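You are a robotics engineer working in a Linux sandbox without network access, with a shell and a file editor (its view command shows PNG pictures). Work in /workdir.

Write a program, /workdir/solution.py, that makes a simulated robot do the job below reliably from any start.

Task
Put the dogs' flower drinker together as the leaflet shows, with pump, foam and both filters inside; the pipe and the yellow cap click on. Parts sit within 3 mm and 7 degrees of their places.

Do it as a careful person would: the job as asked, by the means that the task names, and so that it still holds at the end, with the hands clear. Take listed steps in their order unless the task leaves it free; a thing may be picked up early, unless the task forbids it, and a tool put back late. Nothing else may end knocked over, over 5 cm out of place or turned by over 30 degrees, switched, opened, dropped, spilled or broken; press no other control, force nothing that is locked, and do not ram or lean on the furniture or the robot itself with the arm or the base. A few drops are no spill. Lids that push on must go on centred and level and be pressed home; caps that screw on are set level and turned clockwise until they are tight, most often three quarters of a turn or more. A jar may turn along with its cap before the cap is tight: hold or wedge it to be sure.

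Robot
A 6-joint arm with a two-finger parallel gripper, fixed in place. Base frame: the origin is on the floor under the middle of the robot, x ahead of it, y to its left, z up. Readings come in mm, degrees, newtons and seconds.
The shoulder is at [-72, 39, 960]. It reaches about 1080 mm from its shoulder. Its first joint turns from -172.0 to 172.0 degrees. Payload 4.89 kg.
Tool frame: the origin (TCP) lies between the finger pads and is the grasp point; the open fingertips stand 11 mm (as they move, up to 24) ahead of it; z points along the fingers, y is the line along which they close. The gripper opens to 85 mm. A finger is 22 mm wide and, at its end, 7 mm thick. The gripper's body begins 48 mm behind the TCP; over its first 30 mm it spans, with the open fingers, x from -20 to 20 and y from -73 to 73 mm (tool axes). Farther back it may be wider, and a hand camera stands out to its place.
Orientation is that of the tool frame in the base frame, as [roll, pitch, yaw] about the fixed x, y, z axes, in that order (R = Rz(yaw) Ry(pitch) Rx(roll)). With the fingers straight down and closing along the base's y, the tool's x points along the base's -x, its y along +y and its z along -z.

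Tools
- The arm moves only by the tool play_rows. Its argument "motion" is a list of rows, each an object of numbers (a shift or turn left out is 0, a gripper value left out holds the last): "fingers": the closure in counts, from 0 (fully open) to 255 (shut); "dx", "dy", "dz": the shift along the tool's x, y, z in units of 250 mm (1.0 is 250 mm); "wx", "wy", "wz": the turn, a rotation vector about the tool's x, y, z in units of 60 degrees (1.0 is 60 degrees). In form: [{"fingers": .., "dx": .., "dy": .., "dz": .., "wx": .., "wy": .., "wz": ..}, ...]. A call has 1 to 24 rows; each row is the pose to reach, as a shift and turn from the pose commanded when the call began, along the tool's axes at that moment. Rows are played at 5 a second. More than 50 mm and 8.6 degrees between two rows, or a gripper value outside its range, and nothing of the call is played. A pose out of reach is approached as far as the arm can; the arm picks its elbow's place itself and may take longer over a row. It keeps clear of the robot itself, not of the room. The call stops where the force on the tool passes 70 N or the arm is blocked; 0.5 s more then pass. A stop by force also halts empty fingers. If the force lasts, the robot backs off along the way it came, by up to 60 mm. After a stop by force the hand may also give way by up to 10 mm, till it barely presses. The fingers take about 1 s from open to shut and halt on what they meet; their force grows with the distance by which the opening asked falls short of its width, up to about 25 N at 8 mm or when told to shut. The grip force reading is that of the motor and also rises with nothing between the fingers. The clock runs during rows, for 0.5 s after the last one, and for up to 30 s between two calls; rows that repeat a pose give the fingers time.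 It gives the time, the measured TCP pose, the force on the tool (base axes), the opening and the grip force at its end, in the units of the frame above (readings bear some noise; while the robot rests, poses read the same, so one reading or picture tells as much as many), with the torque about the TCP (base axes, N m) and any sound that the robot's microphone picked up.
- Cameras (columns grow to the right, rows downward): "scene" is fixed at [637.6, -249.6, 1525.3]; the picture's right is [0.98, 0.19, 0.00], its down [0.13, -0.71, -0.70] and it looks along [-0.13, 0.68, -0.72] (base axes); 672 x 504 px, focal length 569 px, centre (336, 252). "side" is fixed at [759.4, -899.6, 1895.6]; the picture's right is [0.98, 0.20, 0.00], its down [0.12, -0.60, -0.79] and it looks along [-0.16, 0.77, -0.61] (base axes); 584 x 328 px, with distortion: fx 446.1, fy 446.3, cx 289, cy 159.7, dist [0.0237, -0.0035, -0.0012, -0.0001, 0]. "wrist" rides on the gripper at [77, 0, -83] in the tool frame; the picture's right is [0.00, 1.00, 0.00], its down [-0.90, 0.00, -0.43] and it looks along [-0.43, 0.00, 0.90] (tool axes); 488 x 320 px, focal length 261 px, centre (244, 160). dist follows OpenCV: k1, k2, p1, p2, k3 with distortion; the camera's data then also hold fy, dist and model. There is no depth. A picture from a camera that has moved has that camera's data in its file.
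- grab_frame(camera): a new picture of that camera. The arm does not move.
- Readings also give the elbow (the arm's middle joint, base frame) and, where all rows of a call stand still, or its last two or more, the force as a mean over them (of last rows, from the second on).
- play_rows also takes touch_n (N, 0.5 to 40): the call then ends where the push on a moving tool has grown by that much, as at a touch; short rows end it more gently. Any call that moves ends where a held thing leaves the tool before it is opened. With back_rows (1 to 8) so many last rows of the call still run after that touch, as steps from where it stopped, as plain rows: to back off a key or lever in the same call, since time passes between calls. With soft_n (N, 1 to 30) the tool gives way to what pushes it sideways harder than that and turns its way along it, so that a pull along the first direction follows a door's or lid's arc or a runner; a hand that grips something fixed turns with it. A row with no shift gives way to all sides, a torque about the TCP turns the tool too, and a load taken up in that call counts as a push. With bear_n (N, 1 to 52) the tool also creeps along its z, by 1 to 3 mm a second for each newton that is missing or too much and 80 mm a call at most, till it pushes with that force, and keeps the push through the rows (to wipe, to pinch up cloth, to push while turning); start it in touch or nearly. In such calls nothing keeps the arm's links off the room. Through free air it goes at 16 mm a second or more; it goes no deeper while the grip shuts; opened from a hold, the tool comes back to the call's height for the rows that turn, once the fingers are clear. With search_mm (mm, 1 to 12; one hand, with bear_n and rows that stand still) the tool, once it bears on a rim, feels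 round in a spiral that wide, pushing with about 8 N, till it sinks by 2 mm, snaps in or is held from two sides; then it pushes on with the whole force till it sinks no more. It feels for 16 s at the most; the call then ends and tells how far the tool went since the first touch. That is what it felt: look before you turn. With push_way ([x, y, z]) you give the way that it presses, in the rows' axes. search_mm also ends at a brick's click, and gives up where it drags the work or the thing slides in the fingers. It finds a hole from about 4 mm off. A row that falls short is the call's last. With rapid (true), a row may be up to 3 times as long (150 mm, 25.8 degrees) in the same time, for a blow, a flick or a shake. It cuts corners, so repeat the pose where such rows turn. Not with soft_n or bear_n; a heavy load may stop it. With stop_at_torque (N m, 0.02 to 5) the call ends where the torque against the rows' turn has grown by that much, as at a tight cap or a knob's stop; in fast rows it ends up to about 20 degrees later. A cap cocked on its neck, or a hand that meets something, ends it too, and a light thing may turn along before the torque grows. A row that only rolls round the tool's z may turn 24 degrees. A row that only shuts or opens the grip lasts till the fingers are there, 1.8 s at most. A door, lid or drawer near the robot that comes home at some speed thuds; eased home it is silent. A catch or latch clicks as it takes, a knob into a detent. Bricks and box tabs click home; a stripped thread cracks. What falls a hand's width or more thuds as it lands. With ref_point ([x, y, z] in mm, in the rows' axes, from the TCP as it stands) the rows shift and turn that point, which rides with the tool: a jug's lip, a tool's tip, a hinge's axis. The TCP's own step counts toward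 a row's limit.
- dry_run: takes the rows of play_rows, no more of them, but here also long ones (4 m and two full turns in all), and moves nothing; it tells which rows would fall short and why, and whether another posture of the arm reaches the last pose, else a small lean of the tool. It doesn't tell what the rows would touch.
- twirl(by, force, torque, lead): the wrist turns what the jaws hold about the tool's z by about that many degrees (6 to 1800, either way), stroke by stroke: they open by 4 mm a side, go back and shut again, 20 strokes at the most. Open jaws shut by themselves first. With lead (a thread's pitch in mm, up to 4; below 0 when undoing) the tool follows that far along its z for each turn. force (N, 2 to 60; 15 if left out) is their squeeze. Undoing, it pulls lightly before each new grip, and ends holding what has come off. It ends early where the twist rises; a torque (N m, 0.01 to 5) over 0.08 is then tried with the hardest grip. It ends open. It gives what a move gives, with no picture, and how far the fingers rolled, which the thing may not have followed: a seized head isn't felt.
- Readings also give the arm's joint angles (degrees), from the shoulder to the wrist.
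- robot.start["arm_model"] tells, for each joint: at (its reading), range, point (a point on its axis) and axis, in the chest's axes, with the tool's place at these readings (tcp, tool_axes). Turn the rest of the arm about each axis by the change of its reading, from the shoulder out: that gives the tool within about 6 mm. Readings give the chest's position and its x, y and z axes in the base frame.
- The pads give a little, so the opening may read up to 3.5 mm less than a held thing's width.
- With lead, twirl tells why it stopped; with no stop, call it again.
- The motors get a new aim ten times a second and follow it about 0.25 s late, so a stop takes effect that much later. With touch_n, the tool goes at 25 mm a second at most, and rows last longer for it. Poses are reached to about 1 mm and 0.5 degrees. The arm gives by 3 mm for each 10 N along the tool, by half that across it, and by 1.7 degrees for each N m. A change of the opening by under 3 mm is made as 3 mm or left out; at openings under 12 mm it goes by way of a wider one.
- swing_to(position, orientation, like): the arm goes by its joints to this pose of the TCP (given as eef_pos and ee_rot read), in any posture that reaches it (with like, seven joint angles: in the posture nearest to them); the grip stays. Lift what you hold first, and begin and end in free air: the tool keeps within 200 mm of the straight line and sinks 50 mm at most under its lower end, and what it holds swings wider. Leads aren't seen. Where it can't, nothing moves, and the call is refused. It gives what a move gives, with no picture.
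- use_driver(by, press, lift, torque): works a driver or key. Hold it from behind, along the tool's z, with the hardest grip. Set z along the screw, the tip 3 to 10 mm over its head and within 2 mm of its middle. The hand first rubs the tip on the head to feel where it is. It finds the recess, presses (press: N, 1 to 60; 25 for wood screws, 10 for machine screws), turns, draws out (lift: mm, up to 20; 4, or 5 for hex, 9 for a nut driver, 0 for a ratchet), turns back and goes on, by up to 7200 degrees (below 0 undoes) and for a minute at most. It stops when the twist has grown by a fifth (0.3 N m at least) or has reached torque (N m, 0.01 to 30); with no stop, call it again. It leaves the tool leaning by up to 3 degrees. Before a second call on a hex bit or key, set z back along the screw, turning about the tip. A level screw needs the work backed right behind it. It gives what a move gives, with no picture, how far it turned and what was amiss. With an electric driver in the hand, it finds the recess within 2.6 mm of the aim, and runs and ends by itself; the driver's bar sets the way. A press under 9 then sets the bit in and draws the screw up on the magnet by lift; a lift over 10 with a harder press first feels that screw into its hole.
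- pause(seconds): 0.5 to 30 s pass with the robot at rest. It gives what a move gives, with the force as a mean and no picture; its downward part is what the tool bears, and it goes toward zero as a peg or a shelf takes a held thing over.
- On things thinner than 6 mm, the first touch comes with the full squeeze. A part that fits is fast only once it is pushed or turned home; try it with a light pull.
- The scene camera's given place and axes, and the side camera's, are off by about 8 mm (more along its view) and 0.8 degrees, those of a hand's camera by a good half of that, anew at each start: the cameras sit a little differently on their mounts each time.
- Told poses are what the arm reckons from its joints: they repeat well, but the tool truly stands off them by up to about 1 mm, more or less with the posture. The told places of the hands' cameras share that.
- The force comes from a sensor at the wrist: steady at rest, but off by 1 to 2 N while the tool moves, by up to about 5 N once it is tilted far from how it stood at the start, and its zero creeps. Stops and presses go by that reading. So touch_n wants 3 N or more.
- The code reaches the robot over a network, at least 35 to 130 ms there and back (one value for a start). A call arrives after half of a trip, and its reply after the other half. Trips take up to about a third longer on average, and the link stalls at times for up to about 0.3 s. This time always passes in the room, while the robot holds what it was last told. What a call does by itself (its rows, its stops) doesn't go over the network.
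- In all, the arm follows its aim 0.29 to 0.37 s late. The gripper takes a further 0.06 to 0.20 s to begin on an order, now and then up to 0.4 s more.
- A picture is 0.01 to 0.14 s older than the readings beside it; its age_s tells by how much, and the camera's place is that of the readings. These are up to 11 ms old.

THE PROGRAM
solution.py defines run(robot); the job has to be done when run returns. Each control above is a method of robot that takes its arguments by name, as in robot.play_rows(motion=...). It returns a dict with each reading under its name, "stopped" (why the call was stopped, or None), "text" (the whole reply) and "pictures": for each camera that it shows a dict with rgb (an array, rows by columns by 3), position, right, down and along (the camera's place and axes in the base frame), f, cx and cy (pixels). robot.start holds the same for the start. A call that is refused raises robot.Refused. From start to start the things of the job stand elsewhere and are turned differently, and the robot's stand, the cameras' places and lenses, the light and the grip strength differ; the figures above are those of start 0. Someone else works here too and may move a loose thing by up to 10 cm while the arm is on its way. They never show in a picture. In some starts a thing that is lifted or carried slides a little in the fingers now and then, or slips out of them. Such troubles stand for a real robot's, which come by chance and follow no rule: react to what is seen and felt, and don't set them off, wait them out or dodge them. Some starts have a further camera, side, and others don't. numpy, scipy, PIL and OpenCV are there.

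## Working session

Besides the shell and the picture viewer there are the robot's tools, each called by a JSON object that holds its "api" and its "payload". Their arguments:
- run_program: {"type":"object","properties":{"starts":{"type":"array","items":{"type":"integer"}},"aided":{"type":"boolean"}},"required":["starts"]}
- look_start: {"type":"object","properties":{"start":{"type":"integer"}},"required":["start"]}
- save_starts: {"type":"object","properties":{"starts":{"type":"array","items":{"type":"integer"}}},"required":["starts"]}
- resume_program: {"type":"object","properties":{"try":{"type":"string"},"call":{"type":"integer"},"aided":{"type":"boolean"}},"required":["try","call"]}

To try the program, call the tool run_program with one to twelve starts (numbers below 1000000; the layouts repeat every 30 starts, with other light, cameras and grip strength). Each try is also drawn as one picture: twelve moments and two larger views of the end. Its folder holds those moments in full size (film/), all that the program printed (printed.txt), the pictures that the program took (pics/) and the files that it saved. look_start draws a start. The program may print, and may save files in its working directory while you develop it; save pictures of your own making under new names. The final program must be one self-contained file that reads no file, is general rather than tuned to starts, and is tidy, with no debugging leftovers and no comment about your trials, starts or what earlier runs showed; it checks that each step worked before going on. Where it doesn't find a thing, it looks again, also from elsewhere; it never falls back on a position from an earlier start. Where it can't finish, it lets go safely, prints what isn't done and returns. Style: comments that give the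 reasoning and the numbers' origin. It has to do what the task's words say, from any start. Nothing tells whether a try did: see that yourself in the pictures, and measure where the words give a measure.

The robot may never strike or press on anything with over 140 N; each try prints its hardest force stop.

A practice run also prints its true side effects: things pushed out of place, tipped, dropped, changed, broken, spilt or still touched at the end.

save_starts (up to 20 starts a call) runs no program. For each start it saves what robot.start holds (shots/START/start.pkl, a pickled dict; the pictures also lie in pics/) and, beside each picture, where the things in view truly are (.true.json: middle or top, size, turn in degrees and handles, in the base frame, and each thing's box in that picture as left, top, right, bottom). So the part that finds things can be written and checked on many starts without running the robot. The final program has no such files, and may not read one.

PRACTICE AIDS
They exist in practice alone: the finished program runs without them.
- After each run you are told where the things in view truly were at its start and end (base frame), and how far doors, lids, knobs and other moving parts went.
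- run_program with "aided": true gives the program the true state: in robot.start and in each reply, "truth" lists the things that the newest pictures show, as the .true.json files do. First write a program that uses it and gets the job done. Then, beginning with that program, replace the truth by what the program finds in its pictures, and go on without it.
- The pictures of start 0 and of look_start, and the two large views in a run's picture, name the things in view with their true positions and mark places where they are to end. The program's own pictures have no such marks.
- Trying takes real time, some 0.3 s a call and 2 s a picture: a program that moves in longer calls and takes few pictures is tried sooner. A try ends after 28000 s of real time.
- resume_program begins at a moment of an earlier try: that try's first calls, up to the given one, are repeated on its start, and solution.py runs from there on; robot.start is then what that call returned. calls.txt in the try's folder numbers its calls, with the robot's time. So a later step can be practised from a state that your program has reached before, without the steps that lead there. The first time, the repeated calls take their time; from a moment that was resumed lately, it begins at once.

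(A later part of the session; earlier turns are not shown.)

```bash
cd /workdir && ls src dev runs && wc -l src/*.py dev/tail.py && cat src/10_geometry.py src/20_shapes.py
```

```text
dev:
build.sh
cal16.npy
cal16b.npy
cals.pkl
e1.py
e2.py
e3.py
e4.py
e5.py
lib0.py
m1.py
m2.py
meas.py
mont.py
rp.py
t1.py
t10.py
t2.py
t3.py
t4.py
t5.py
t6.py
t7.py
t8.py
t9.py
tail.py

runs:
003_start16
004_start29
005_start0
005_start1
005_start15
005_start22
005_start23
005_start24
005_start28
005_start8
006_start15
007_start16
008_start16
009_start15
009_start16
009_start29
010_start2
010_start29
011_start16
011_start29

src:
10_geometry.py
20_shapes.py
30_vision.py
50_arm.py
60_bench.py
70_fitter.py
   87 src/10_geometry.py
  226 src/20_shapes.py
  267 src/30_vision.py
  171 src/50_arm.py
  246 src/60_bench.py
  277 src/70_fitter.py
   50 dev/tail.py
 1324 total
import functools
import itertools

import cv2
import numpy as np
from scipy.ndimage import gaussian_filter1d
from scipy.spatial.transform import Rotation


# ------------------------------------------------------------------------------------------------
# Poses are 4 x 4 matrices; lengths are in mm and angles in degrees.
# ------------------------------------------------------------------------------------------------

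def pose(xyz=(0, 0, 0), yaw=0.0, pitch=0.0, roll=0.0):
    T = np.eye(4)
    T[:3, :3] = Rotation.from_euler("xyz", (roll, pitch, yaw), degrees=True).as_matrix()
    T[:3, 3] = xyz
    return T


def inverse(T):
    return np.linalg.inv(T)


def apply(T, points):
    return np.asarray(points, float) @ T[:3, :3].T + T[:3, 3]


def shifted(T, by):
    """The pose moved along the base's axes."""
    T = T.copy()
    T[:3, 3] += by
    return T


def raised(T, height):
    return shifted(T, (0, 0, height))


def from_twist(twist):
    """A pose from a shift and a rotation vector."""
    T = np.eye(4)
    T[:3, :3] = Rotation.from_rotvec(twist[3:], degrees=True).as_matrix()
    T[:3, 3] = twist[:3]
    return T


def to_twist(T):
    return np.r_[T[:3, 3], Rotation.from_matrix(T[:3, :3]).as_rotvec(degrees=True)]


def gap(A, B):
    """Distance and angle between two poses."""
    twist = to_twist(inverse(A) @ B)
    return np.linalg.norm(twist[:3]), np.linalg.norm(twist[3:])


def wrap(angle, period=360.0):
    return (angle + period / 2) % period - period / 2


def bearing(vector):
    return np.degrees(np.arctan2(vector[1], vector[0]))


def towards(angle):
    return np.array([np.cos(np.radians(angle)), np.sin(np.radians(angle)), 0.0])


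def tilt(T):
    return np.degrees(np.arccos(np.clip(T[2, 2], -1, 1)))


FINGERS_DOWN = pose(pitch=180)


def hand(xyz, heading, lean=0.0, roll=0.0):
    """A tool pose. The hand camera looks along `heading`; `lean` swings the fingers that way."""
    return pose(xyz, heading, -lean, roll) @ FINGERS_DOWN


def hand_angles(T):
    """Heading, lean and roll of a tool pose."""
    roll, pitch, yaw = Rotation.from_matrix((T @ FINGERS_DOWN)[:3, :3]).as_euler("xyz", degrees=True)
    return np.array([yaw, -pitch, roll])


# ------------------------------------------------------------------------------------------------
# Shapes. Each thing is a set of edges, which the cameras fit, and of convex solids, which hide
# edges and stand in the hand's way. The sizes are measured on the parts. A thing's origin lies
# in the middle of its underside, and its x runs along the basin's length.
# ------------------------------------------------------------------------------------------------

CLEAR, FAINT = 1.0, 0.25    # how surely an edge shows: outlines always, creases in some light only


def stroke(a, b, trust=CLEAR, lighter=0, spacing=3.0):
    """Rows of point, tangent, trust and lighter side (+1 left, seen from above; 0 either)."""
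    a, b = np.array(a, float), np.array(b, float)
    length = np.linalg.norm(b - a)
    count = max(2, round(length / spacing))
    along = (np.arange(count)[:, None] + 1.0) / (count + 1)
    return np.c_[a + (b - a) * along, np.tile([*(b - a) / length, trust, lighter], (count, 1))]


def arc(radius, z, trust=CLEAR, lighter=0, centre=(0, 0), span=(0, 360), count=24):
    t = np.radians(span[0] + (span[1] - span[0]) * (np.arange(count) + 0.5) / count)
    return np.c_[centre[0] + radius * np.cos(t), centre[1] + radius * np.sin(t), np.full(count, z),
                 -np.sin(t), np.cos(t), np.tile([0, trust, lighter], (count, 1))]


CORNERS = np.array([(1, 1), (-1, 1), (-1, -1), (1, -1)])


def oblong(a, b, z, trust=CLEAR, lighter=0, x=0.0, corner=0.0, spacing=3.0):
    """A level rectangle of half sides a and b, counter-clockwise, so its left is its inside."""
    rows = []
    for i, (start, end) in enumerate(zip(CORNERS, np.roll(CORNERS, -1, 0))):
        inset = (end - start) / 2 * corner
        rows.append(stroke([*start * (a, b) + inset + (x, 0), z], [*end * (a, b) - inset + (x, 0), z],
                           trust, lighter, spacing))
        if corner:
            centre = start * (a - corner, b - corner) + (x, 0)
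            rows.append(arc(corner, z, trust, lighter, centre, (90 * i, 90 * i + 90), 3))
    return np.vstack(rows)


def box_edges(a, b, z0, z1):
    """The twelve edges of a box; those of its underside lie in its shadow."""
    return [oblong(a, b, z1), oblong(a, b, z0, 0.4)] + [stroke([*c, z0], [*c, z1]) for c in CORNERS * (a, b)]


def solid(planes):
    """A convex solid is a table of 18 planes (outward normal and offset), filled up by repeats."""
    return np.resize(planes, (18, 4)).astype(float)


def block(x0, x1, y0, y1, z0, z1, cuts=()):
    return solid([*np.c_[np.vstack([np.eye(3), -np.eye(3)]), [x1, y1, z1, -x0, -y0, -z0]], *cuts])


def slab(a, b, z0, z1, corner):
    return block(-a, a, -b, b, z0, z1, [(*c / np.sqrt(2), 0, (a + b) / np.sqrt(2) - 0.46 * corner) for c in CORNERS])


def post(radius, z0, z1, x=0.0, y=0.0):
    t = np.arange(16) * np.pi / 8
    sides = np.c_[np.cos(t), np.sin(t), 0 * t, radius * np.cos(np.pi / 16) + x * np.cos(t) + y * np.sin(t)]
    return solid([*sides, (0, 0, 1, z1), (0, 0, -1, -z0)])


def walls(a, b, thick, z0, z1, x=0.0):
    """Four walls round an opening of half sides a and b."""
    return [block(x + a, x + a + thick, -b, b, z0, z1), block(x - a - thick, x - a, -b, b, z0, z1),
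            block(x - a, x + a, b, b + thick, z0, z1), block(x - a, x + a, -b - thick, -b, z0, z1)]


def placed_solids(solids, T):
    """The solids of a thing at pose T, in the frame that T is given in."""
    return list(np.asarray(solids) @ np.block([[T[:3, :3].T, (T[:3, 3] @ T[:3, :3])[:, None]], [0, 0, 0, 1]]))


def within(points, solids, distance):
    """Those solids that may come within a distance of the box round the points."""
    table, low, high = np.reshape(solids, (-1, 18, 4)), points.min(0), points.max(0)
    apart = table[..., :3] @ (low + high) / 2 - abs(table[..., :3]) @ (high - low) / 2 - table[..., 3]
    return table[apart.max(1) < distance]


def hidden(points, eye, solids):
    """Which points a solid hides from the eye; solids shrink by 0.3 mm, so as to show their own edges."""
    table = within(np.vstack([points, eye]), solids, 0)
    normals = table[..., :3].reshape(-1, 3).T
    room, rate = table[..., 3].ravel() - 0.3 - points @ normals, (eye - points) @ normals
    t = room / np.where(rate == 0, 1e-9, rate)
    enters, leaves = (v.reshape(len(points), -1, 18) for v in (np.where(rate < 0, t, 0), np.where(rate >= 0, t, 1)))
    return (enters.max(2).clip(0) < leaves.min(2).clip(None, 1)).any(1)


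def clearance(points, solids, enough=30.0):
    """The least distance of the points from the solids, at least, and up to `enough`; below 0 inside one."""
    return min(((s[:, :3] @ points.T - s[:, 3:]).max(0).min() for s in within(points, solids, enough)), default=enough)


class Shape:
    def __init__(self, name, colour, size, core, symmetry, edges, solids, barrels=()):
        self.name, self.colour, self.solids = name, colour, solids
        self.size = np.array(size, float)
        self.middle = np.array([0, 0, size[2] / 2])
        self.reach = np.linalg.norm(self.size) / 2
        self.core = core            # a ring of this radius round the middle shows the thing's colour
        self.symmetry = symmetry    # it looks the same after this turn; 0 if it is round
        self.edges = np.vstack(edges)
        self.barrels = barrels      # round walls (radius, z0, z1, x, trust), whose outline follows the eye

    def outline(self, eye):
        """The edges that face an eye, given in the shape's own frame."""
        rows = [self.edges]
        for radius, z0, z1, x, trust in self.barrels:
            way = eye[:2] - (x, 0)
            half = np.degrees(np.arccos(min(1.0, radius / max(np.linalg.norm(way), 1e-6))))
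            for angle in (bearing(way) + half, bearing(way) - half):
                foot = radius * towards(angle) + (x, 0, 0)
                rows.append(stroke(foot + (0, 0, z0), foot + (0, 0, z1), trust, spacing=2.0))
        rows = np.vstack(rows)
        rows = rows[~hidden(rows[:, :3], eye, self.solids)]
        if self.colour == "black":      # black on black hardly shows
            rows[hidden(rows[:, :3], 2 * rows[:, :3] - eye, self.solids), 6] = FAINT
        return rows


def petal_tips():
    tip = arc(7.25, 10.7, centre=(22.2, 0), span=(-80, 80), count=7)
    turns = [pose(yaw=45 * k) for k in range(8)]
    return [np.c_[apply(T, tip[:, :3]), apply(T, tip[:, 3:6]), tip[:, 6:]] for T in turns]


def deck_slots():
    """Both sides of each of the ten dark slots."""
    return [stroke((x - 19 * way, y - 0.9 * way, 4.4), (x + 19 * way, y - 0.9 * way, 4.4), CLEAR, -1, 9)
            for x in (-54, 54) for y in range(-20, 21, 10) for way in (1, -1)]


def foam(width):
    """The foam narrows evenly in a grip."""
    return Shape("foam", "blue", (40, width, 30), 9, 180, box_edges(20, width / 2, 0, 30),
                 [block(-20, 20, -width / 2, width / 2, 0, 30)])


FLOOR, FRAME_TOP, RIM = 8.0, 17.0, 62.0     # the basin's floor, the white frame on it, its rim
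PUMP_X, FOAM_X, FILTER_X = -8.0, -57.7, 50.2    # middles of the pockets
TRAY_FLOOR, TRAY_RIM = 4.0, 12.0

BASIN = Shape("basin", "teal", (180, 130, 62), 35, 360,
              [oblong(90, 65, RIM, corner=16, spacing=7), oblong(82.4, 57.4, RIM, lighter=-1, spacing=7),
               oblong(82.4, 57.4, FLOOR, FAINT, spacing=14), oblong(51.5, 22.3, FRAME_TOP, lighter=1, x=-30.7, spacing=5),
               oblong(24.5, 18.5, FRAME_TOP, lighter=-1, x=PUMP_X, spacing=5),
               oblong(20.5, 18.5, FRAME_TOP, lighter=-1, x=FOAM_X, spacing=5)],
              walls(82.4, 57.4, 7.6, 0, RIM) + [block(-83, 83, -58, 58, 0, FLOOR)])
PUMP = Shape("pump", "black", (48, 36, 30), 9, 360,
             box_edges(24, 18, 0, 30) + [arc(3.4, 40, FAINT, centre=(8, 0), count=12)],
             [block(-24, 24, -18, 18, 0, 30), post(4.3, 29, 38, 8)], [(4.3, 30, 38, 8, FAINT)])
FOAM = foam(36)
PIPE = Shape("pipe", "green", (21, 21, 80), 2, 0,
             [arc(10.4, 0), arc(10.4, 12, FAINT), arc(7, 72, FAINT, count=16), arc(3, 80, count=8)],
             [post(10.4, 0, 12), post(7, 0, 72), post(4.5, 0, 77)],
             [(10.4, 0, 12, 0, CLEAR), (7, 12, 72, 0, CLEAR), (4.5, 72, 77, 0, CLEAR)])
PAN = Shape("pan", "white", (180, 130, 33), 25, 180,
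            [oblong(90, 65, 20.2, corner=16, spacing=7), arc(16, 33.6, FAINT), arc(7.4, 33.6)]
            + [oblong(20.7, 25.7, 20.2, 0.5, x=x, spacing=5) for x in (-FILTER_X, FILTER_X)],
            [post(16, 19, 33.5), block(-29.5, 29.5, -65, 65, 8, 20), block(-78, 78, 25.7, 65, 8, 20),
             block(-78, 78, -65, -25.7, 8, 20), block(70.9, 90, -53, 53, 8, 20),
             block(-90, -70.9, -53, 53, 8, 20), block(-82, 82, -57, 57, 0, 6)],
            [(16, 20, 33, 0, FAINT)])
FILTER = Shape("filter", "black", (40, 50, 14), 11, 180,
               box_edges(19.7, 24.7, 1.2, 13.3), [block(-19.7, 19.7, -24.7, 24.7, 1.2, 13.3)])
DECK = Shape("deck", "steel", (180, 130, 22), 35, 180,
             [oblong(90, 64.9, 4, corner=16, spacing=7), arc(22, 22.4, FAINT), arc(7.4, 22.4)] + deck_slots(),
             [slab(90, 65, 0, 4, 16), post(22, 0, 22)], [(22, 4, 22, 0, FAINT)])
RING = Shape("daisy", "white", (58, 58, 14), 16, 45,
             [arc(12, 14, FAINT), arc(7.3, 14)] + petal_tips(), [post(12, 0, 14), post(29, 0, 10)])
CAP = Shape("cap", "yellow", (23, 23, 17), 4, 0,
            [arc(11.6, 0.4, 0.5), arc(11.6, 10.4), arc(9.1, 15.5)],
            [post(11.6, 0, 10.4), post(9.1, 0, 15.5)], [(11.6, 0, 10.4, 0, CLEAR)])
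TRAY = Shape("tray", "brown", (280, 310, 12), 120, 180,
             [oblong(139, 153, TRAY_RIM, lighter=-1, corner=7, spacing=12)],
             walls(136, 151, 4, 0, TRAY_RIM) + [block(-138, 138, -153, 153, 0, TRAY_FLOOR)])
PEG = post(4, 0, 16, 91, -90)       # stands in the tray that holds the pipe
# An A3 board that leans back by 27 degrees; the solid takes in its stand.
LEAFLET = Shape("leaflet", "white", (135, 420, 265), 40, 360,
                [stroke((-67, y, 0), (67, y, 265), spacing=12) for y in (-210, 210)]
                + [stroke((x, -210, z), (x, 210, z), spacing=12) for x, z in ((-67, 0), (67, 265))],
                [block(-67, 130, -210, 210, 0, 265, [(-0.892, 0, 0.451, 60)])])


def tip_ahead(opening):
    """How far the fingertips stand ahead of the TCP: they swing on 57 mm links, 11 to 24.5 mm."""
    return np.sqrt(57.15 ** 2 - (opening / 2 - 5) ** 2) - 32.5


def finger_solids(opening):
    """What hides things from the hand camera, in the tool frame: two fingers and their links."""
    tip, half = tip_ahead(opening), opening / 2
    return [block(-12.5, 12.5, half - 1, half + 10, tip - 40, tip + 1.5),
            block(-12.5, 12.5, -half - 10, 1 - half, tip - 40, tip + 1.5),
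            block(-9, 9, half, half + 20, tip - 40, tip - 8), block(-9, 9, -half - 20, -half, tip - 40, tip - 8),
            block(-21, 21, half, 80, -120, tip - 37), block(-21, 21, -80, -half, -120, tip - 37),
            block(-21, 21, -80, 80, -120, -46)]


def skin(x0, x1, y0, y1, z0, z1, spacing):
    """Points on the faces of a box."""
    axes = [np.linspace(a, b, int(np.ceil((b - a) / spacing)) + 1) for a, b in ((x0, x1), (y0, y1), (z0, z1))]
    points = np.stack(np.meshgrid(*axes), -1).reshape(-1, 3)
    return points[((points == (x0, y0, z0)) | (points == (x1, y1, z1))).any(1)]


@functools.cache
def fingertip_points(opening):
    tip, half = tip_ahead(opening), opening / 2
    one = np.vstack([skin(-11, 11, half, half + 7.5, tip - 12, tip, 4),
                     skin(-11, 11, half, half + 14, tip - 28, tip - 18, 8),
                     skin(-14, 14, half, half + 24, tip - 42, tip - 35, 9)])
    return np.vstack([one, one * (1, -1, 1)])


@functools.cache
def body_points(opening):
    """The fingers' links, the gripper's body, the wrist and the camera."""
    half = opening / 2
    link = skin(-18, 18, half, half + 31, -48, max(-47, tip_ahead(opening) - 50), 13)
    return np.vstack([link, link * (1, -1, 1), skin(-20, 20, -73, 73, -78, -48, 13),
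                      skin(-45, 45, -55, 55, -200, -90, 28), skin(50, 105, -35, 35, -110, -65, 18)])
```

```bash
cd /workdir && cat src/30_vision.py src/50_arm.py
```

```text
# ------------------------------------------------------------------------------------------------
# Seeing: colour tells where a thing may be, and its edges tell exactly where it is.
# ------------------------------------------------------------------------------------------------

class Camera:
    """What is learnt about a camera at this start."""

    def __init__(self):
        self.correction = np.eye(4)     # from its told place to its true one
        self.gain = np.ones(3)          # takes out its colour cast


class Picture:
    def __init__(self, data, camera, fingers=()):
        self.camera, self.fingers = camera, list(fingers)
        self.rgb = np.asarray(data["rgb"], np.float32)
        # The told centre counts from the picture's corner, array indices from a pixel's middle.
        self.f, self.centre = data["f"], np.array([data["cx"], data["cy"]]) - 0.5
        if "dist" in data:
            K = np.array([[self.f, 0, self.centre[0]], [0, data.get("fy", self.f), self.centre[1]], [0, 0, 1]])
            self.rgb = cv2.undistort(self.rgb, K, np.asarray(data["dist"], float))
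        self.soft = cv2.GaussianBlur(self.rgb, (0, 0), 1.0)
        self.extent = np.array(self.rgb.shape[1::-1])
        self.told = pose(data["position"])
        self.told[:3, :3] = Rotation.from_matrix(np.c_[data["right"], data["down"], data["along"]]).as_matrix()
        self._edge_distance, self._masks = None, {}

    @property
    def place(self):
        return self.told @ self.camera.correction

    def project(self, points):
        place = self.place
        q = (points - place[:3, 3]) @ place[:3, :3]
        return q[..., :2] / np.maximum(q[..., 2:], 1.0) * self.f + self.centre

    def inside(self, pixels, border=3):
        return ((pixels >= border) & (pixels < self.extent - 1 - border)).all(-1)

    def index(self, pixels):
        """Row and column of the nearest pixel."""
        whole = np.rint(pixels).clip(0, self.extent - 1).astype(int)
        return whole[..., 1], whole[..., 0]

    def colours(self, points):
        return self.soft[self.index(self.project(points))] * self.camera.gain

    def shows(self, colour, pixels):
        if colour not in self._masks:
            self._masks[colour] = has_colour(colour, self.soft * self.camera.gain)
        return self._masks[colour][self.index(pixels)]

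    def inward(self, shape, T, pixels, normals):
        """For edge pixels, steps of a pixel and a half toward the shape's middle."""
        return 1.5 * normals * np.sign(((self.project(apply(T, shape.middle)) - pixels) * normals).sum(1))[:, None]

    def pixel_size(self, point):
        return np.linalg.norm(point - self.place[:3, 3]) / self.f

    def edge_distance(self):
        """For each of eight edge directions, every pixel's distance from such an edge."""
        if self._edge_distance is None:
            dx, dy = cv2.Sobel(self.soft, -1, 1, 0), cv2.Sobel(self.soft, -1, 0, 1)
            best = (dx * dx + dy * dy).argmax(2)[..., None]
            dx, dy = (np.take_along_axis(d, best, 2)[..., 0] for d in (dx, dy))
            # Sobel gives eight times the slope; grain stays under 2.5 grey levels a pixel.
            edge = cv2.Canny(dx.astype(np.int16), dy.astype(np.int16), 20, 36, L2gradient=True) > 0
            angle = np.degrees(np.arctan2(dy, dx))
            self._edge_distance = np.array([
                cv2.distanceTransform((~edge | (abs(wrap(angle - 22.5 * k, 180)) > 24)).astype(np.uint8),
                                      cv2.DIST_L2, 3) for k in range(8)])
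        return self._edge_distance

    def edges_of(self, shape, T, solids=()):
        """The shape's edge rows that this picture shows, with their pixels and left normals."""
        eye = self.place[:3, 3]
        rows = shape.outline(apply(inverse(T), eye))
        points = apply(T, rows[:, :3])
        pixels = self.project(points)
        along = self.project(points + 0.1 * rows[:, 3:6] @ T[:3, :3].T) - pixels
        normals = along[:, ::-1] * (1, -1) / (np.linalg.norm(along, axis=1, keepdims=True) + 1e-9)
        shown = self.inside(pixels) & ~hidden(points, eye, self.fingers + list(solids))
        share = rows[shown, 6].sum() / max(rows[:, 6].sum(), 1e-6)
        return rows[shown], pixels[shown], normals[shown], share

    def nearest_edges(self, pixels, normals, lighter, reach):
        """How far along each normal the likeliest edge lies (pixels), and its slope."""
        steps = np.arange(-reach - 2, reach + 2.01, 0.25)
        line = pixels[:, None] + steps[:, None] * normals[:, None]
        profile = 0
        for aside in (-1, 0, 1):
            at = (line + aside * (normals[:, ::-1] * (1, -1))[:, None]).astype(np.float32)
            profile += cv2.remap(self.rgb, at[..., 0], at[..., 1], cv2.INTER_CUBIC, borderMode=cv2.BORDER_REPLICATE)
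        rise = gaussian_filter1d(profile / 3, 2.0, axis=1, order=1) * 4
        slope = np.linalg.norm(rise, axis=2)
        before, here, after = slope[:, :-2], slope[:, 1:-1], slope[:, 2:]
        peak = (here > before) & (here >= after) & (abs(steps[1:-1]) <= reach)
        peak &= rise[:, 1:-1, 0] * lighter[:, None] >= 0     # red parts white from teal best
        merit = peak * np.minimum(here, 30) * np.exp(-(steps[1:-1] / reach) ** 2)
        at = np.arange(len(pixels)), merit.argmax(1)
        a, b, c = before[at], here[at], after[at]
        offset = steps[1:-1][at[1]] + 0.125 * ((a - c) / np.minimum(a - 2 * b + c, -1e-6)).clip(-1, 1)
        return offset, b * (merit[at] > 0)


def has_colour(name, rgb):
    """Loose tests on ratios of red, green and blue, which shade leaves alone."""
    r, g, b = np.moveaxis(np.log(rgb + 6.0), -1, 0)
    grey = (abs(r - b) < 0.2) & (abs(g - (r + b) / 2) < 0.1)
    return {"teal": (g - r > 0.1) & (b - r > 0.1) & (b - g < 0.25),
            "blue": (b - r > 0.2) & (b - g > 0.12),
            "green": (g - r > 0.15) & (g - b > 0.25),
            "yellow": (g - b > 0.45) & (r - g > -0.05),
            "brown": (r - b > 0.15) & (r - g > 0.05),
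            "black": grey & (g < np.log(140)),
            "white": grey & (g > np.log(70)),
            "steel": grey}[name]


class Sighting:
    """A fitted pose; the shares of its edges that are in view, were found there, and have its colour."""

    def __init__(self, T, share=0.0, support=0.0, colour=0.0):
        self.T, self.share, self.support, self.colour = T, share, support, colour
        self.merit = support * min(1.0, colour / 0.7) * min(1.0, share / 0.5)


# How far a thing may be from a guess of its pose: shifts (mm) and turns (degrees) about x, y, z.
STANDING = np.array([20, 20, 0.5, 0.1, 0.1, 10])
LOOSE = np.array([20, 20, 10, 10, 10, 10])
MOUNT = np.array([6, 6, 6, 0.6, 0.6, 0.6])    # the task's figures for a camera's mount


def match(picture, shape, T, solids, reach):
    """Pairs edge points of the shape with the picture's edges near them."""
    rows, pixels, normals, share = picture.edges_of(shape, T, solids)
    if len(rows) < 6:
        return None
    offset, slope = picture.nearest_edges(pixels, normals, rows[:, 7], reach)
    return dict(picture=picture, points=rows[:, :3], targets=pixels + offset[:, None] * normals, normals=normals,
                weights=np.sqrt(rows[:, 6]) * ((slope - 2.5) / 12).clip(0, 1), trust=rows[:, 6], share=share,
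                found=(abs(offset) < 0.8) & (slope > 4),
                coloured=picture.shows(shape.colour, pixels + picture.inward(shape, T, pixels, normals)))


def adjust(matches, T, guess, spread, frame, scale, camera=None):
    """Robust Gauss-Newton steps for the pose (and the camera's mount) that puts the points on their edges."""
    back = inverse(frame)
    for _ in range(4):
        offsets = [to_twist(back @ T @ inverse(guess) @ frame)] + ([to_twist(camera.correction)] if camera else [])
        firmness = 1 / (np.r_[spread, MOUNT] if camera else spread) ** 2
        H, pull = np.diag(firmness), firmness * np.concatenate(offsets)
        for m in matches:
            picture, normals, place = m["picture"], m["normals"], m["picture"].place
            points = apply(T, m["points"])
            q = apply(inverse(place), points)
            miss = ((picture.project(points) - m["targets"]) * normals).sum(1)
            g = np.c_[normals, -(normals * q[:, :2]).sum(1) / q[:, 2]] * picture.f / q[:, 2:]
            h = g @ place[:3, :3].T @ frame[:3, :3]
            J = np.c_[h, np.radians(np.cross(apply(back, points), h))]
            if camera:
                J = np.c_[J, -g, -np.radians(np.cross(q, g))]
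            w = m["weights"] / (1 + (miss / scale) ** 2)
            H, pull = H + (J.T * w) @ J, pull + (J.T * w) @ miss
        step = -np.linalg.solve(H, pull)
        T = frame @ from_twist(step[:6]) @ back @ T
        if camera:
            camera.correction = camera.correction @ from_twist(step[6:])
    return T


def fit(shape, guess, pictures, spread=STANDING, solids=(), reaches=(3, 2, 1.5), frame=None, camera=None, T=None):
    """Draws a shape from a guess onto the pictures' edges; `spread` is meant in the axes of `frame`."""
    frame = pose(apply(guess, shape.middle)) if frame is None else frame
    T = guess if T is None else T
    for reach in (*reaches, None):
        matches = [m for m in (match(p, shape, T, solids, reach or 1.5) for p in pictures) if m]
        if not matches:
            return Sighting(T)
        if reach:
            T = adjust(matches, T, guess, spread, frame, reach / 3, camera)
    trust, found, colour = (np.concatenate([m[key] for m in matches]) for key in ("trust", "found", "coloured"))
    return Sighting(T, max(m["share"] for m in matches), trust @ found / trust.sum(), colour.mean())


def coloured(picture, shape, middles):
    """For places of the shape's middle: the share of its core that has its colour."""
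    ring = shape.core * np.array([towards(a) for a in range(0, 360, 45)])
    pixels = picture.project(np.asarray(middles)[..., None, :] + ring)
    return (picture.shows(shape.colour, pixels) & picture.inside(pixels, 0)).mean(-1)


def candidates(picture, shape, rest, radius, solids=(), swing=180, count=6):
    """Poses worth a fit: the pose `rest`, moved by up to `radius` and turned about the upright."""
    middle = apply(rest, shape.middle)
    step = max(1.3 * picture.pixel_size(middle), shape.reach / 35)
    axis = np.arange(-radius, radius + 1e-6, step)
    shifts = np.stack(np.meshgrid(axis, axis, [0.0]), -1).reshape(-1, 3)
    shifts = shifts[np.linalg.norm(shifts, axis=1) <= radius]
    shifts = shifts[coloured(picture, shape, middle + shifts) >= 0.6]
    period = shape.symmetry if tilt(rest) < 20 else 360
    turn_step = np.degrees(1.4 * step / shape.reach)
    yaws = np.arange(-1, 1, turn_step / min(swing, period / 2)) * min(swing, period / 2) if period else [0]
    distance, found = picture.edge_distance(), []
    # Within a tile the same edges show, and run the same way.
    tile_of = np.rint(shifts[:, :2] / max(100, 1.5 * shape.reach)) @ (1, 1000)
    for tile in np.unique(tile_of):
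        near = shifts[tile_of == tile]
        centre = near.mean(0)
        slack = step / picture.pixel_size(middle + centre)
        for yaw in yaws:
            T = pose(middle + centre, yaw) @ pose(-middle) @ rest
            rows, here, normals, share = picture.edges_of(shape, T, solids)
            if share < 0.3:
                continue
            way = np.rint(np.degrees(np.arctan2(normals[:, 1], normals[:, 0])) / 22.5).astype(int) % 8
            points, inward, best = apply(T, rows[:, :3]), picture.inward(shape, T, here, normals), near - centre
            for points_tried, kept in ((14, 25), (90, 2)):      # a few points weed out most places
                few = np.unique(np.linspace(0, len(rows) - 1, points_tried).astype(int))
                pixels = picture.project(points[few] + best[:, None])
                merit = np.exp(-0.5 * (distance[(way[few], *picture.index(pixels))] / slack) ** 2) @ rows[few, 6]
                merit *= picture.shows(shape.colour, pixels + inward[few]).mean(1) / rows[few, 6].sum()
                order = np.argsort(-merit)[:kept]
                best, merit = best[order], merit[order]
            found += [(m, shifted(T, shift)) for m, shift in zip(merit, best)]
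    chosen = []
    for merit, T in sorted(found, key=lambda pair: -pair[0]):
        if merit < 0.2 or len(chosen) == count:
            break
        if all(mismatch(shape, T, other) > 2.5 * step for other in chosen):
            chosen.append(T)
    return chosen


def likenesses(shape):
    """The turns after which the shape looks the same."""
    return [pose(yaw=a) for a in range(0, 360, shape.symmetry or 360)]


def aligned(shape, T, like):
    """Of all the poses that look like T, the one that is turned least against `like`."""
    R = T[:3, :3].T @ like[:3, :3]
    yaw = np.degrees(np.arctan2(R[1, 0] - R[0, 1], R[0, 0] + R[1, 1]))
    return T @ pose(yaw=yaw - wrap(yaw, shape.symmetry) if shape.symmetry else yaw)


def mismatch(shape, A, B):
    """About how far the shape's farthest point moves between two poses."""
    B = aligned(shape, B, A)
    return np.linalg.norm(apply(A, shape.middle) - apply(B, shape.middle)) + np.radians(gap(A, B)[1]) * shape.reach


def label_contrast(picture, T):
    """How much lighter the brightest spots are where a pump at T bears its white "5V" than its top."""
    def lightness(x0, x1):
        grid = np.stack(np.meshgrid(np.linspace(x0, x1, 12), np.linspace(-5, 5, 7), [30.0]), -1).reshape(-1, 3)
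        return picture.rgb[picture.index(picture.project(apply(T, grid)))].mean(1)
    return (np.percentile(lightness(-19, -3), 85) + 10) / (np.median(lightness(-22, 22)) + 10)


def detect(picture, shape, rest, radius, solids=(), spread=STANDING, swing=180, count=6):
    """All sightings of a shape within `radius` of the pose `rest`, the best first."""
    found = [fit(shape, T, [picture], spread, solids, (4, 2.5, 1.5))
             for T in candidates(picture, shape, rest, radius, solids, swing, count)]
    return sorted(found, key=lambda s: -s.merit)


# ------------------------------------------------------------------------------------------------
# The arm
# ------------------------------------------------------------------------------------------------

class Failed(Exception):
    """A step did not work out; the text says why."""


class Kinematics:
    """The arm as robot.start describes it, to tell beforehand which poses it reaches."""

    def __init__(self, start):
        model = start["arm_model"]
        self.used = [i for i, axis in enumerate(model["axis"]) if np.any(axis)]
        chest = pose(start["chest position"])
        chest[:3, :3] = np.transpose(start["chest axes"])
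        self.home = np.array(model["at"])[self.used]
        self.limits = np.array(model["range"])[self.used]
        self.points = apply(chest, np.array(model["point"])[self.used])
        self.axes = np.array(model["axis"])[self.used] @ chest[:3, :3].T
        tool = pose(model["tcp"])
        tool[:3, :3] = np.transpose(model["tool_axes"])
        self.tool = chest @ tool
        # The model is good to 6 mm, and near the stretched elbow that is worth many degrees.
        self.margin = np.array([3, 3, 18, 3, 3, 4])

    def azimuth(self, point):
        return bearing(point - self.points[0])

    def outward(self, point, radius):
        """How far a point lies outside a circle round the first joint, as a vector."""
        return (np.linalg.norm((point - self.points[0])[:2]) - radius) * towards(self.azimuth(point))

    def forward(self, q):
        """The tool's pose, and each joint's point and axis."""
        turns = Rotation.from_rotvec(self.axes * (q - self.home)[:, None], degrees=True).as_matrix()
        R, t, points, axes = np.eye(3), np.zeros(3), [], []
        for turn, point, axis in zip(turns, self.points, self.axes):
            points.append(R @ point + t)
            axes.append(R @ axis)
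            R, t = R @ turn, t + R @ (point - turn @ point)
        T = np.eye(4)
        T[:3, :3], T[:3, 3] = R @ self.tool[:3, :3], apply(self.tool, (0, 0, 0)) @ R.T + t
        return T, np.array(points), np.array(axes)

    def solve(self, T):
        """The joint angles for a tool pose in the posture of the start, or None."""
        q = self.home.copy()
        q[0] += wrap(self.azimuth(T[:3, 3]) - self.azimuth(self.tool[:3, 3]))
        q[5] += q[0] - self.home[0] - hand_angles(T)[0] + hand_angles(self.tool)[0]
        for _ in range(30):
            now, points, axes = self.forward(q)
            turn = Rotation.from_matrix(T[:3, :3] @ now[:3, :3].T).as_rotvec()
            error = np.r_[(T[:3, 3] - now[:3, 3]) / 300, turn]
            if np.abs(error).max() < 1e-3:
                q[5] = wrap(q[5])
                inside = (q > self.limits[:, 0] + self.margin) & (q < self.limits[:, 1] - self.margin)
                return q if inside.all() else None
            J = np.c_[np.cross(axes, now[:3, 3] - points) / 300, axes].T
            step = np.degrees(np.linalg.solve(J.T @ J + 1e-3 * np.eye(6), J.T @ error))
            q += step / max(1, np.abs(step).max() / 25)
        return None


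OPEN = 85.0
LENS = np.array([77.0, 0.0, -83.0])         # the hand camera's place in the tool frame
SIGHT = np.array([-0.43, 0.0, 0.903])       # and the way it looks


def counts(opening):
    """The finger order for an opening, from the openings read at these orders."""
    return float(np.interp(opening, (0, 1.5, 18.0, 35.3, 52.4, 68.5, 85.2), (255, 247, 200, 150, 100, 50, 0)))


class Arm:
    def __init__(self, robot):
        self.robot, self.kinematics = robot, Kinematics(robot.start)
        self.heard = ""
        self.note(robot.start)

    def note(self, reply, expected=None):
        roll, pitch, yaw = reply["ee_rot"]
        self.T = self.aim = pose(reply["eef_pos"], yaw, pitch, roll)
        self.joints = np.array(reply["joint angles"])[self.kinematics.used]
        self.opening, self.lift = reply["gripper_width"], reply["contact_force"][2]
        self.heard += str(reply.get("heard", ""))
        if expected is not None and not reply["stopped"]:
            # Rows count from the commanded pose, of which the arm leaves up to a quarter degree undone.
            turn = to_twist(inverse(self.T) @ expected)[3:]
            self.aim = self.T @ from_twist(np.r_[0, 0, 0, turn * min(1, 0.27 / (np.linalg.norm(turn) + 1e-9))])
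        return reply.get("stopped")

    def reaches(self, T, solids):
        """Whether the arm gets there, with the housings of its wrist joints (radius 60 mm) free."""
        q = self.kinematics.solve(T)
        if q is None:
            return False
        housings = np.vstack([self.kinematics.forward(q)[1][3:5], apply(T, (0, 0, -242))])
        return clearance(housings, solids, 80) >= 80

    def play(self, poses, opening=None, **options):
        """Goes through the poses; returns why it was stopped, or None."""
        for first in range(0, len(poses), 24):
            batch = poses[first:first + 24]
            rows = [dict(zip(("dx", "dy", "dz", "wx", "wy", "wz"),
                             (to_twist(inverse(self.aim) @ T) / (250, 250, 250, 60, 60, 60)).tolist()))
                    for T in batch]
            if opening is not None:
                rows[0]["fingers"] = counts(opening)
            try:
                stopped = self.note(self.robot.play_rows(motion=rows, **options), batch[-1])
            except self.robot.Refused as refusal:
                raise Failed(f"the arm refused a move ({refusal})") from refusal
            if stopped:
                return stopped
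        return None

    def line(self, A, B, step=40.0):
        """Poses from A to B. The hand turns the way that keeps the last joint within its range."""
        ends = []
        for T in (A, B):
            angles, q = hand_angles(T), self.kinematics.solve(T)
            q = self.joints if q is None else q
            angles[0] += 360 * round((q[0] - q[5] - angles[0]) / 360)
            ends.append(np.r_[T[:3, 3], angles])
        change = ends[1] - ends[0]
        count = int(max(np.linalg.norm(change[:3]) / step, np.abs(change[3:]).sum() / 7.5)) + 1
        return [hand(v[:3], *v[3:]) for v in ends[0] + np.arange(1, count + 1)[:, None] / count * change]

    def move(self, poses, opening=None, **options):
        """A move that is meant to meet nothing."""
        stopped = self.play(poses, opening, **options)
        if stopped:
            raise Failed(f"a move was {stopped}")

    def rise(self, height):
        self.move(self.line(self.aim, raised(self.aim, height), 12))

    def lower(self, goal, force):
        """Goes toward a pose until the tool meets something with that force."""
        return self.play(self.line(self.aim, goal, 5), touch_n=force)

    def press(self, force, seconds, **options):
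        """Pushes straight down, then eases off again: the arm yields half a millimetre for each newton."""
        idle, down = self.lift, self.T[:3, :3].T @ (0, 0, -1)
        self.play([self.aim] * round(5 * seconds), bear_n=force, push_way=down.tolist(), **options)
        for _ in range(3):
            if self.lift > idle + 3:
                self.play([raised(self.aim, 0.35 * (self.lift - idle))] * 2)

    def grip(self, opening):
        self.play([self.aim] * 2, opening)

    def travel(self, goal, solids, load=np.empty((0, 3)), opening=None):
        """Up, over everything in the way, and down: a move that ends downward ends true sideways."""
        points = np.vstack([fingertip_points(round(self.opening))[::5], fingertip_points(opening or 0)[::5],
                            body_points(OPEN), load])
        start = self.aim
        for detour, rise in itertools.product((False, True), range(0, 400, 20)):
            height = min(start[2, 3], goal[2, 3]) + rise
            corners = [raised(start, max(0, height - start[2, 3])), raised(goal, max(6, height - goal[2, 3]))]
            if detour:      # at half its reach the arm can turn the hand any way
                inward = [shifted(T, -self.kinematics.outward(T[:3, 3], 600)) for T in corners]
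                corners[1:1] = inward
            way = [T for A, B in itertools.pairwise(corners) for T in self.line(A, B)]
            # The arm cuts the corners of its rows by up to 15 mm.
            if (all(clearance(apply(T, points), solids) > 18 for T in corners[:1] + way)
                    and all(self.reaches(T, solids) for T in way[1:])):
                up = self.line(start, corners[0]) if height > start[2, 3] + 1 else []
                return self.move(up + way + self.line(corners[-1], goal, 25), opening)
        raise Failed("there is no free way")
```

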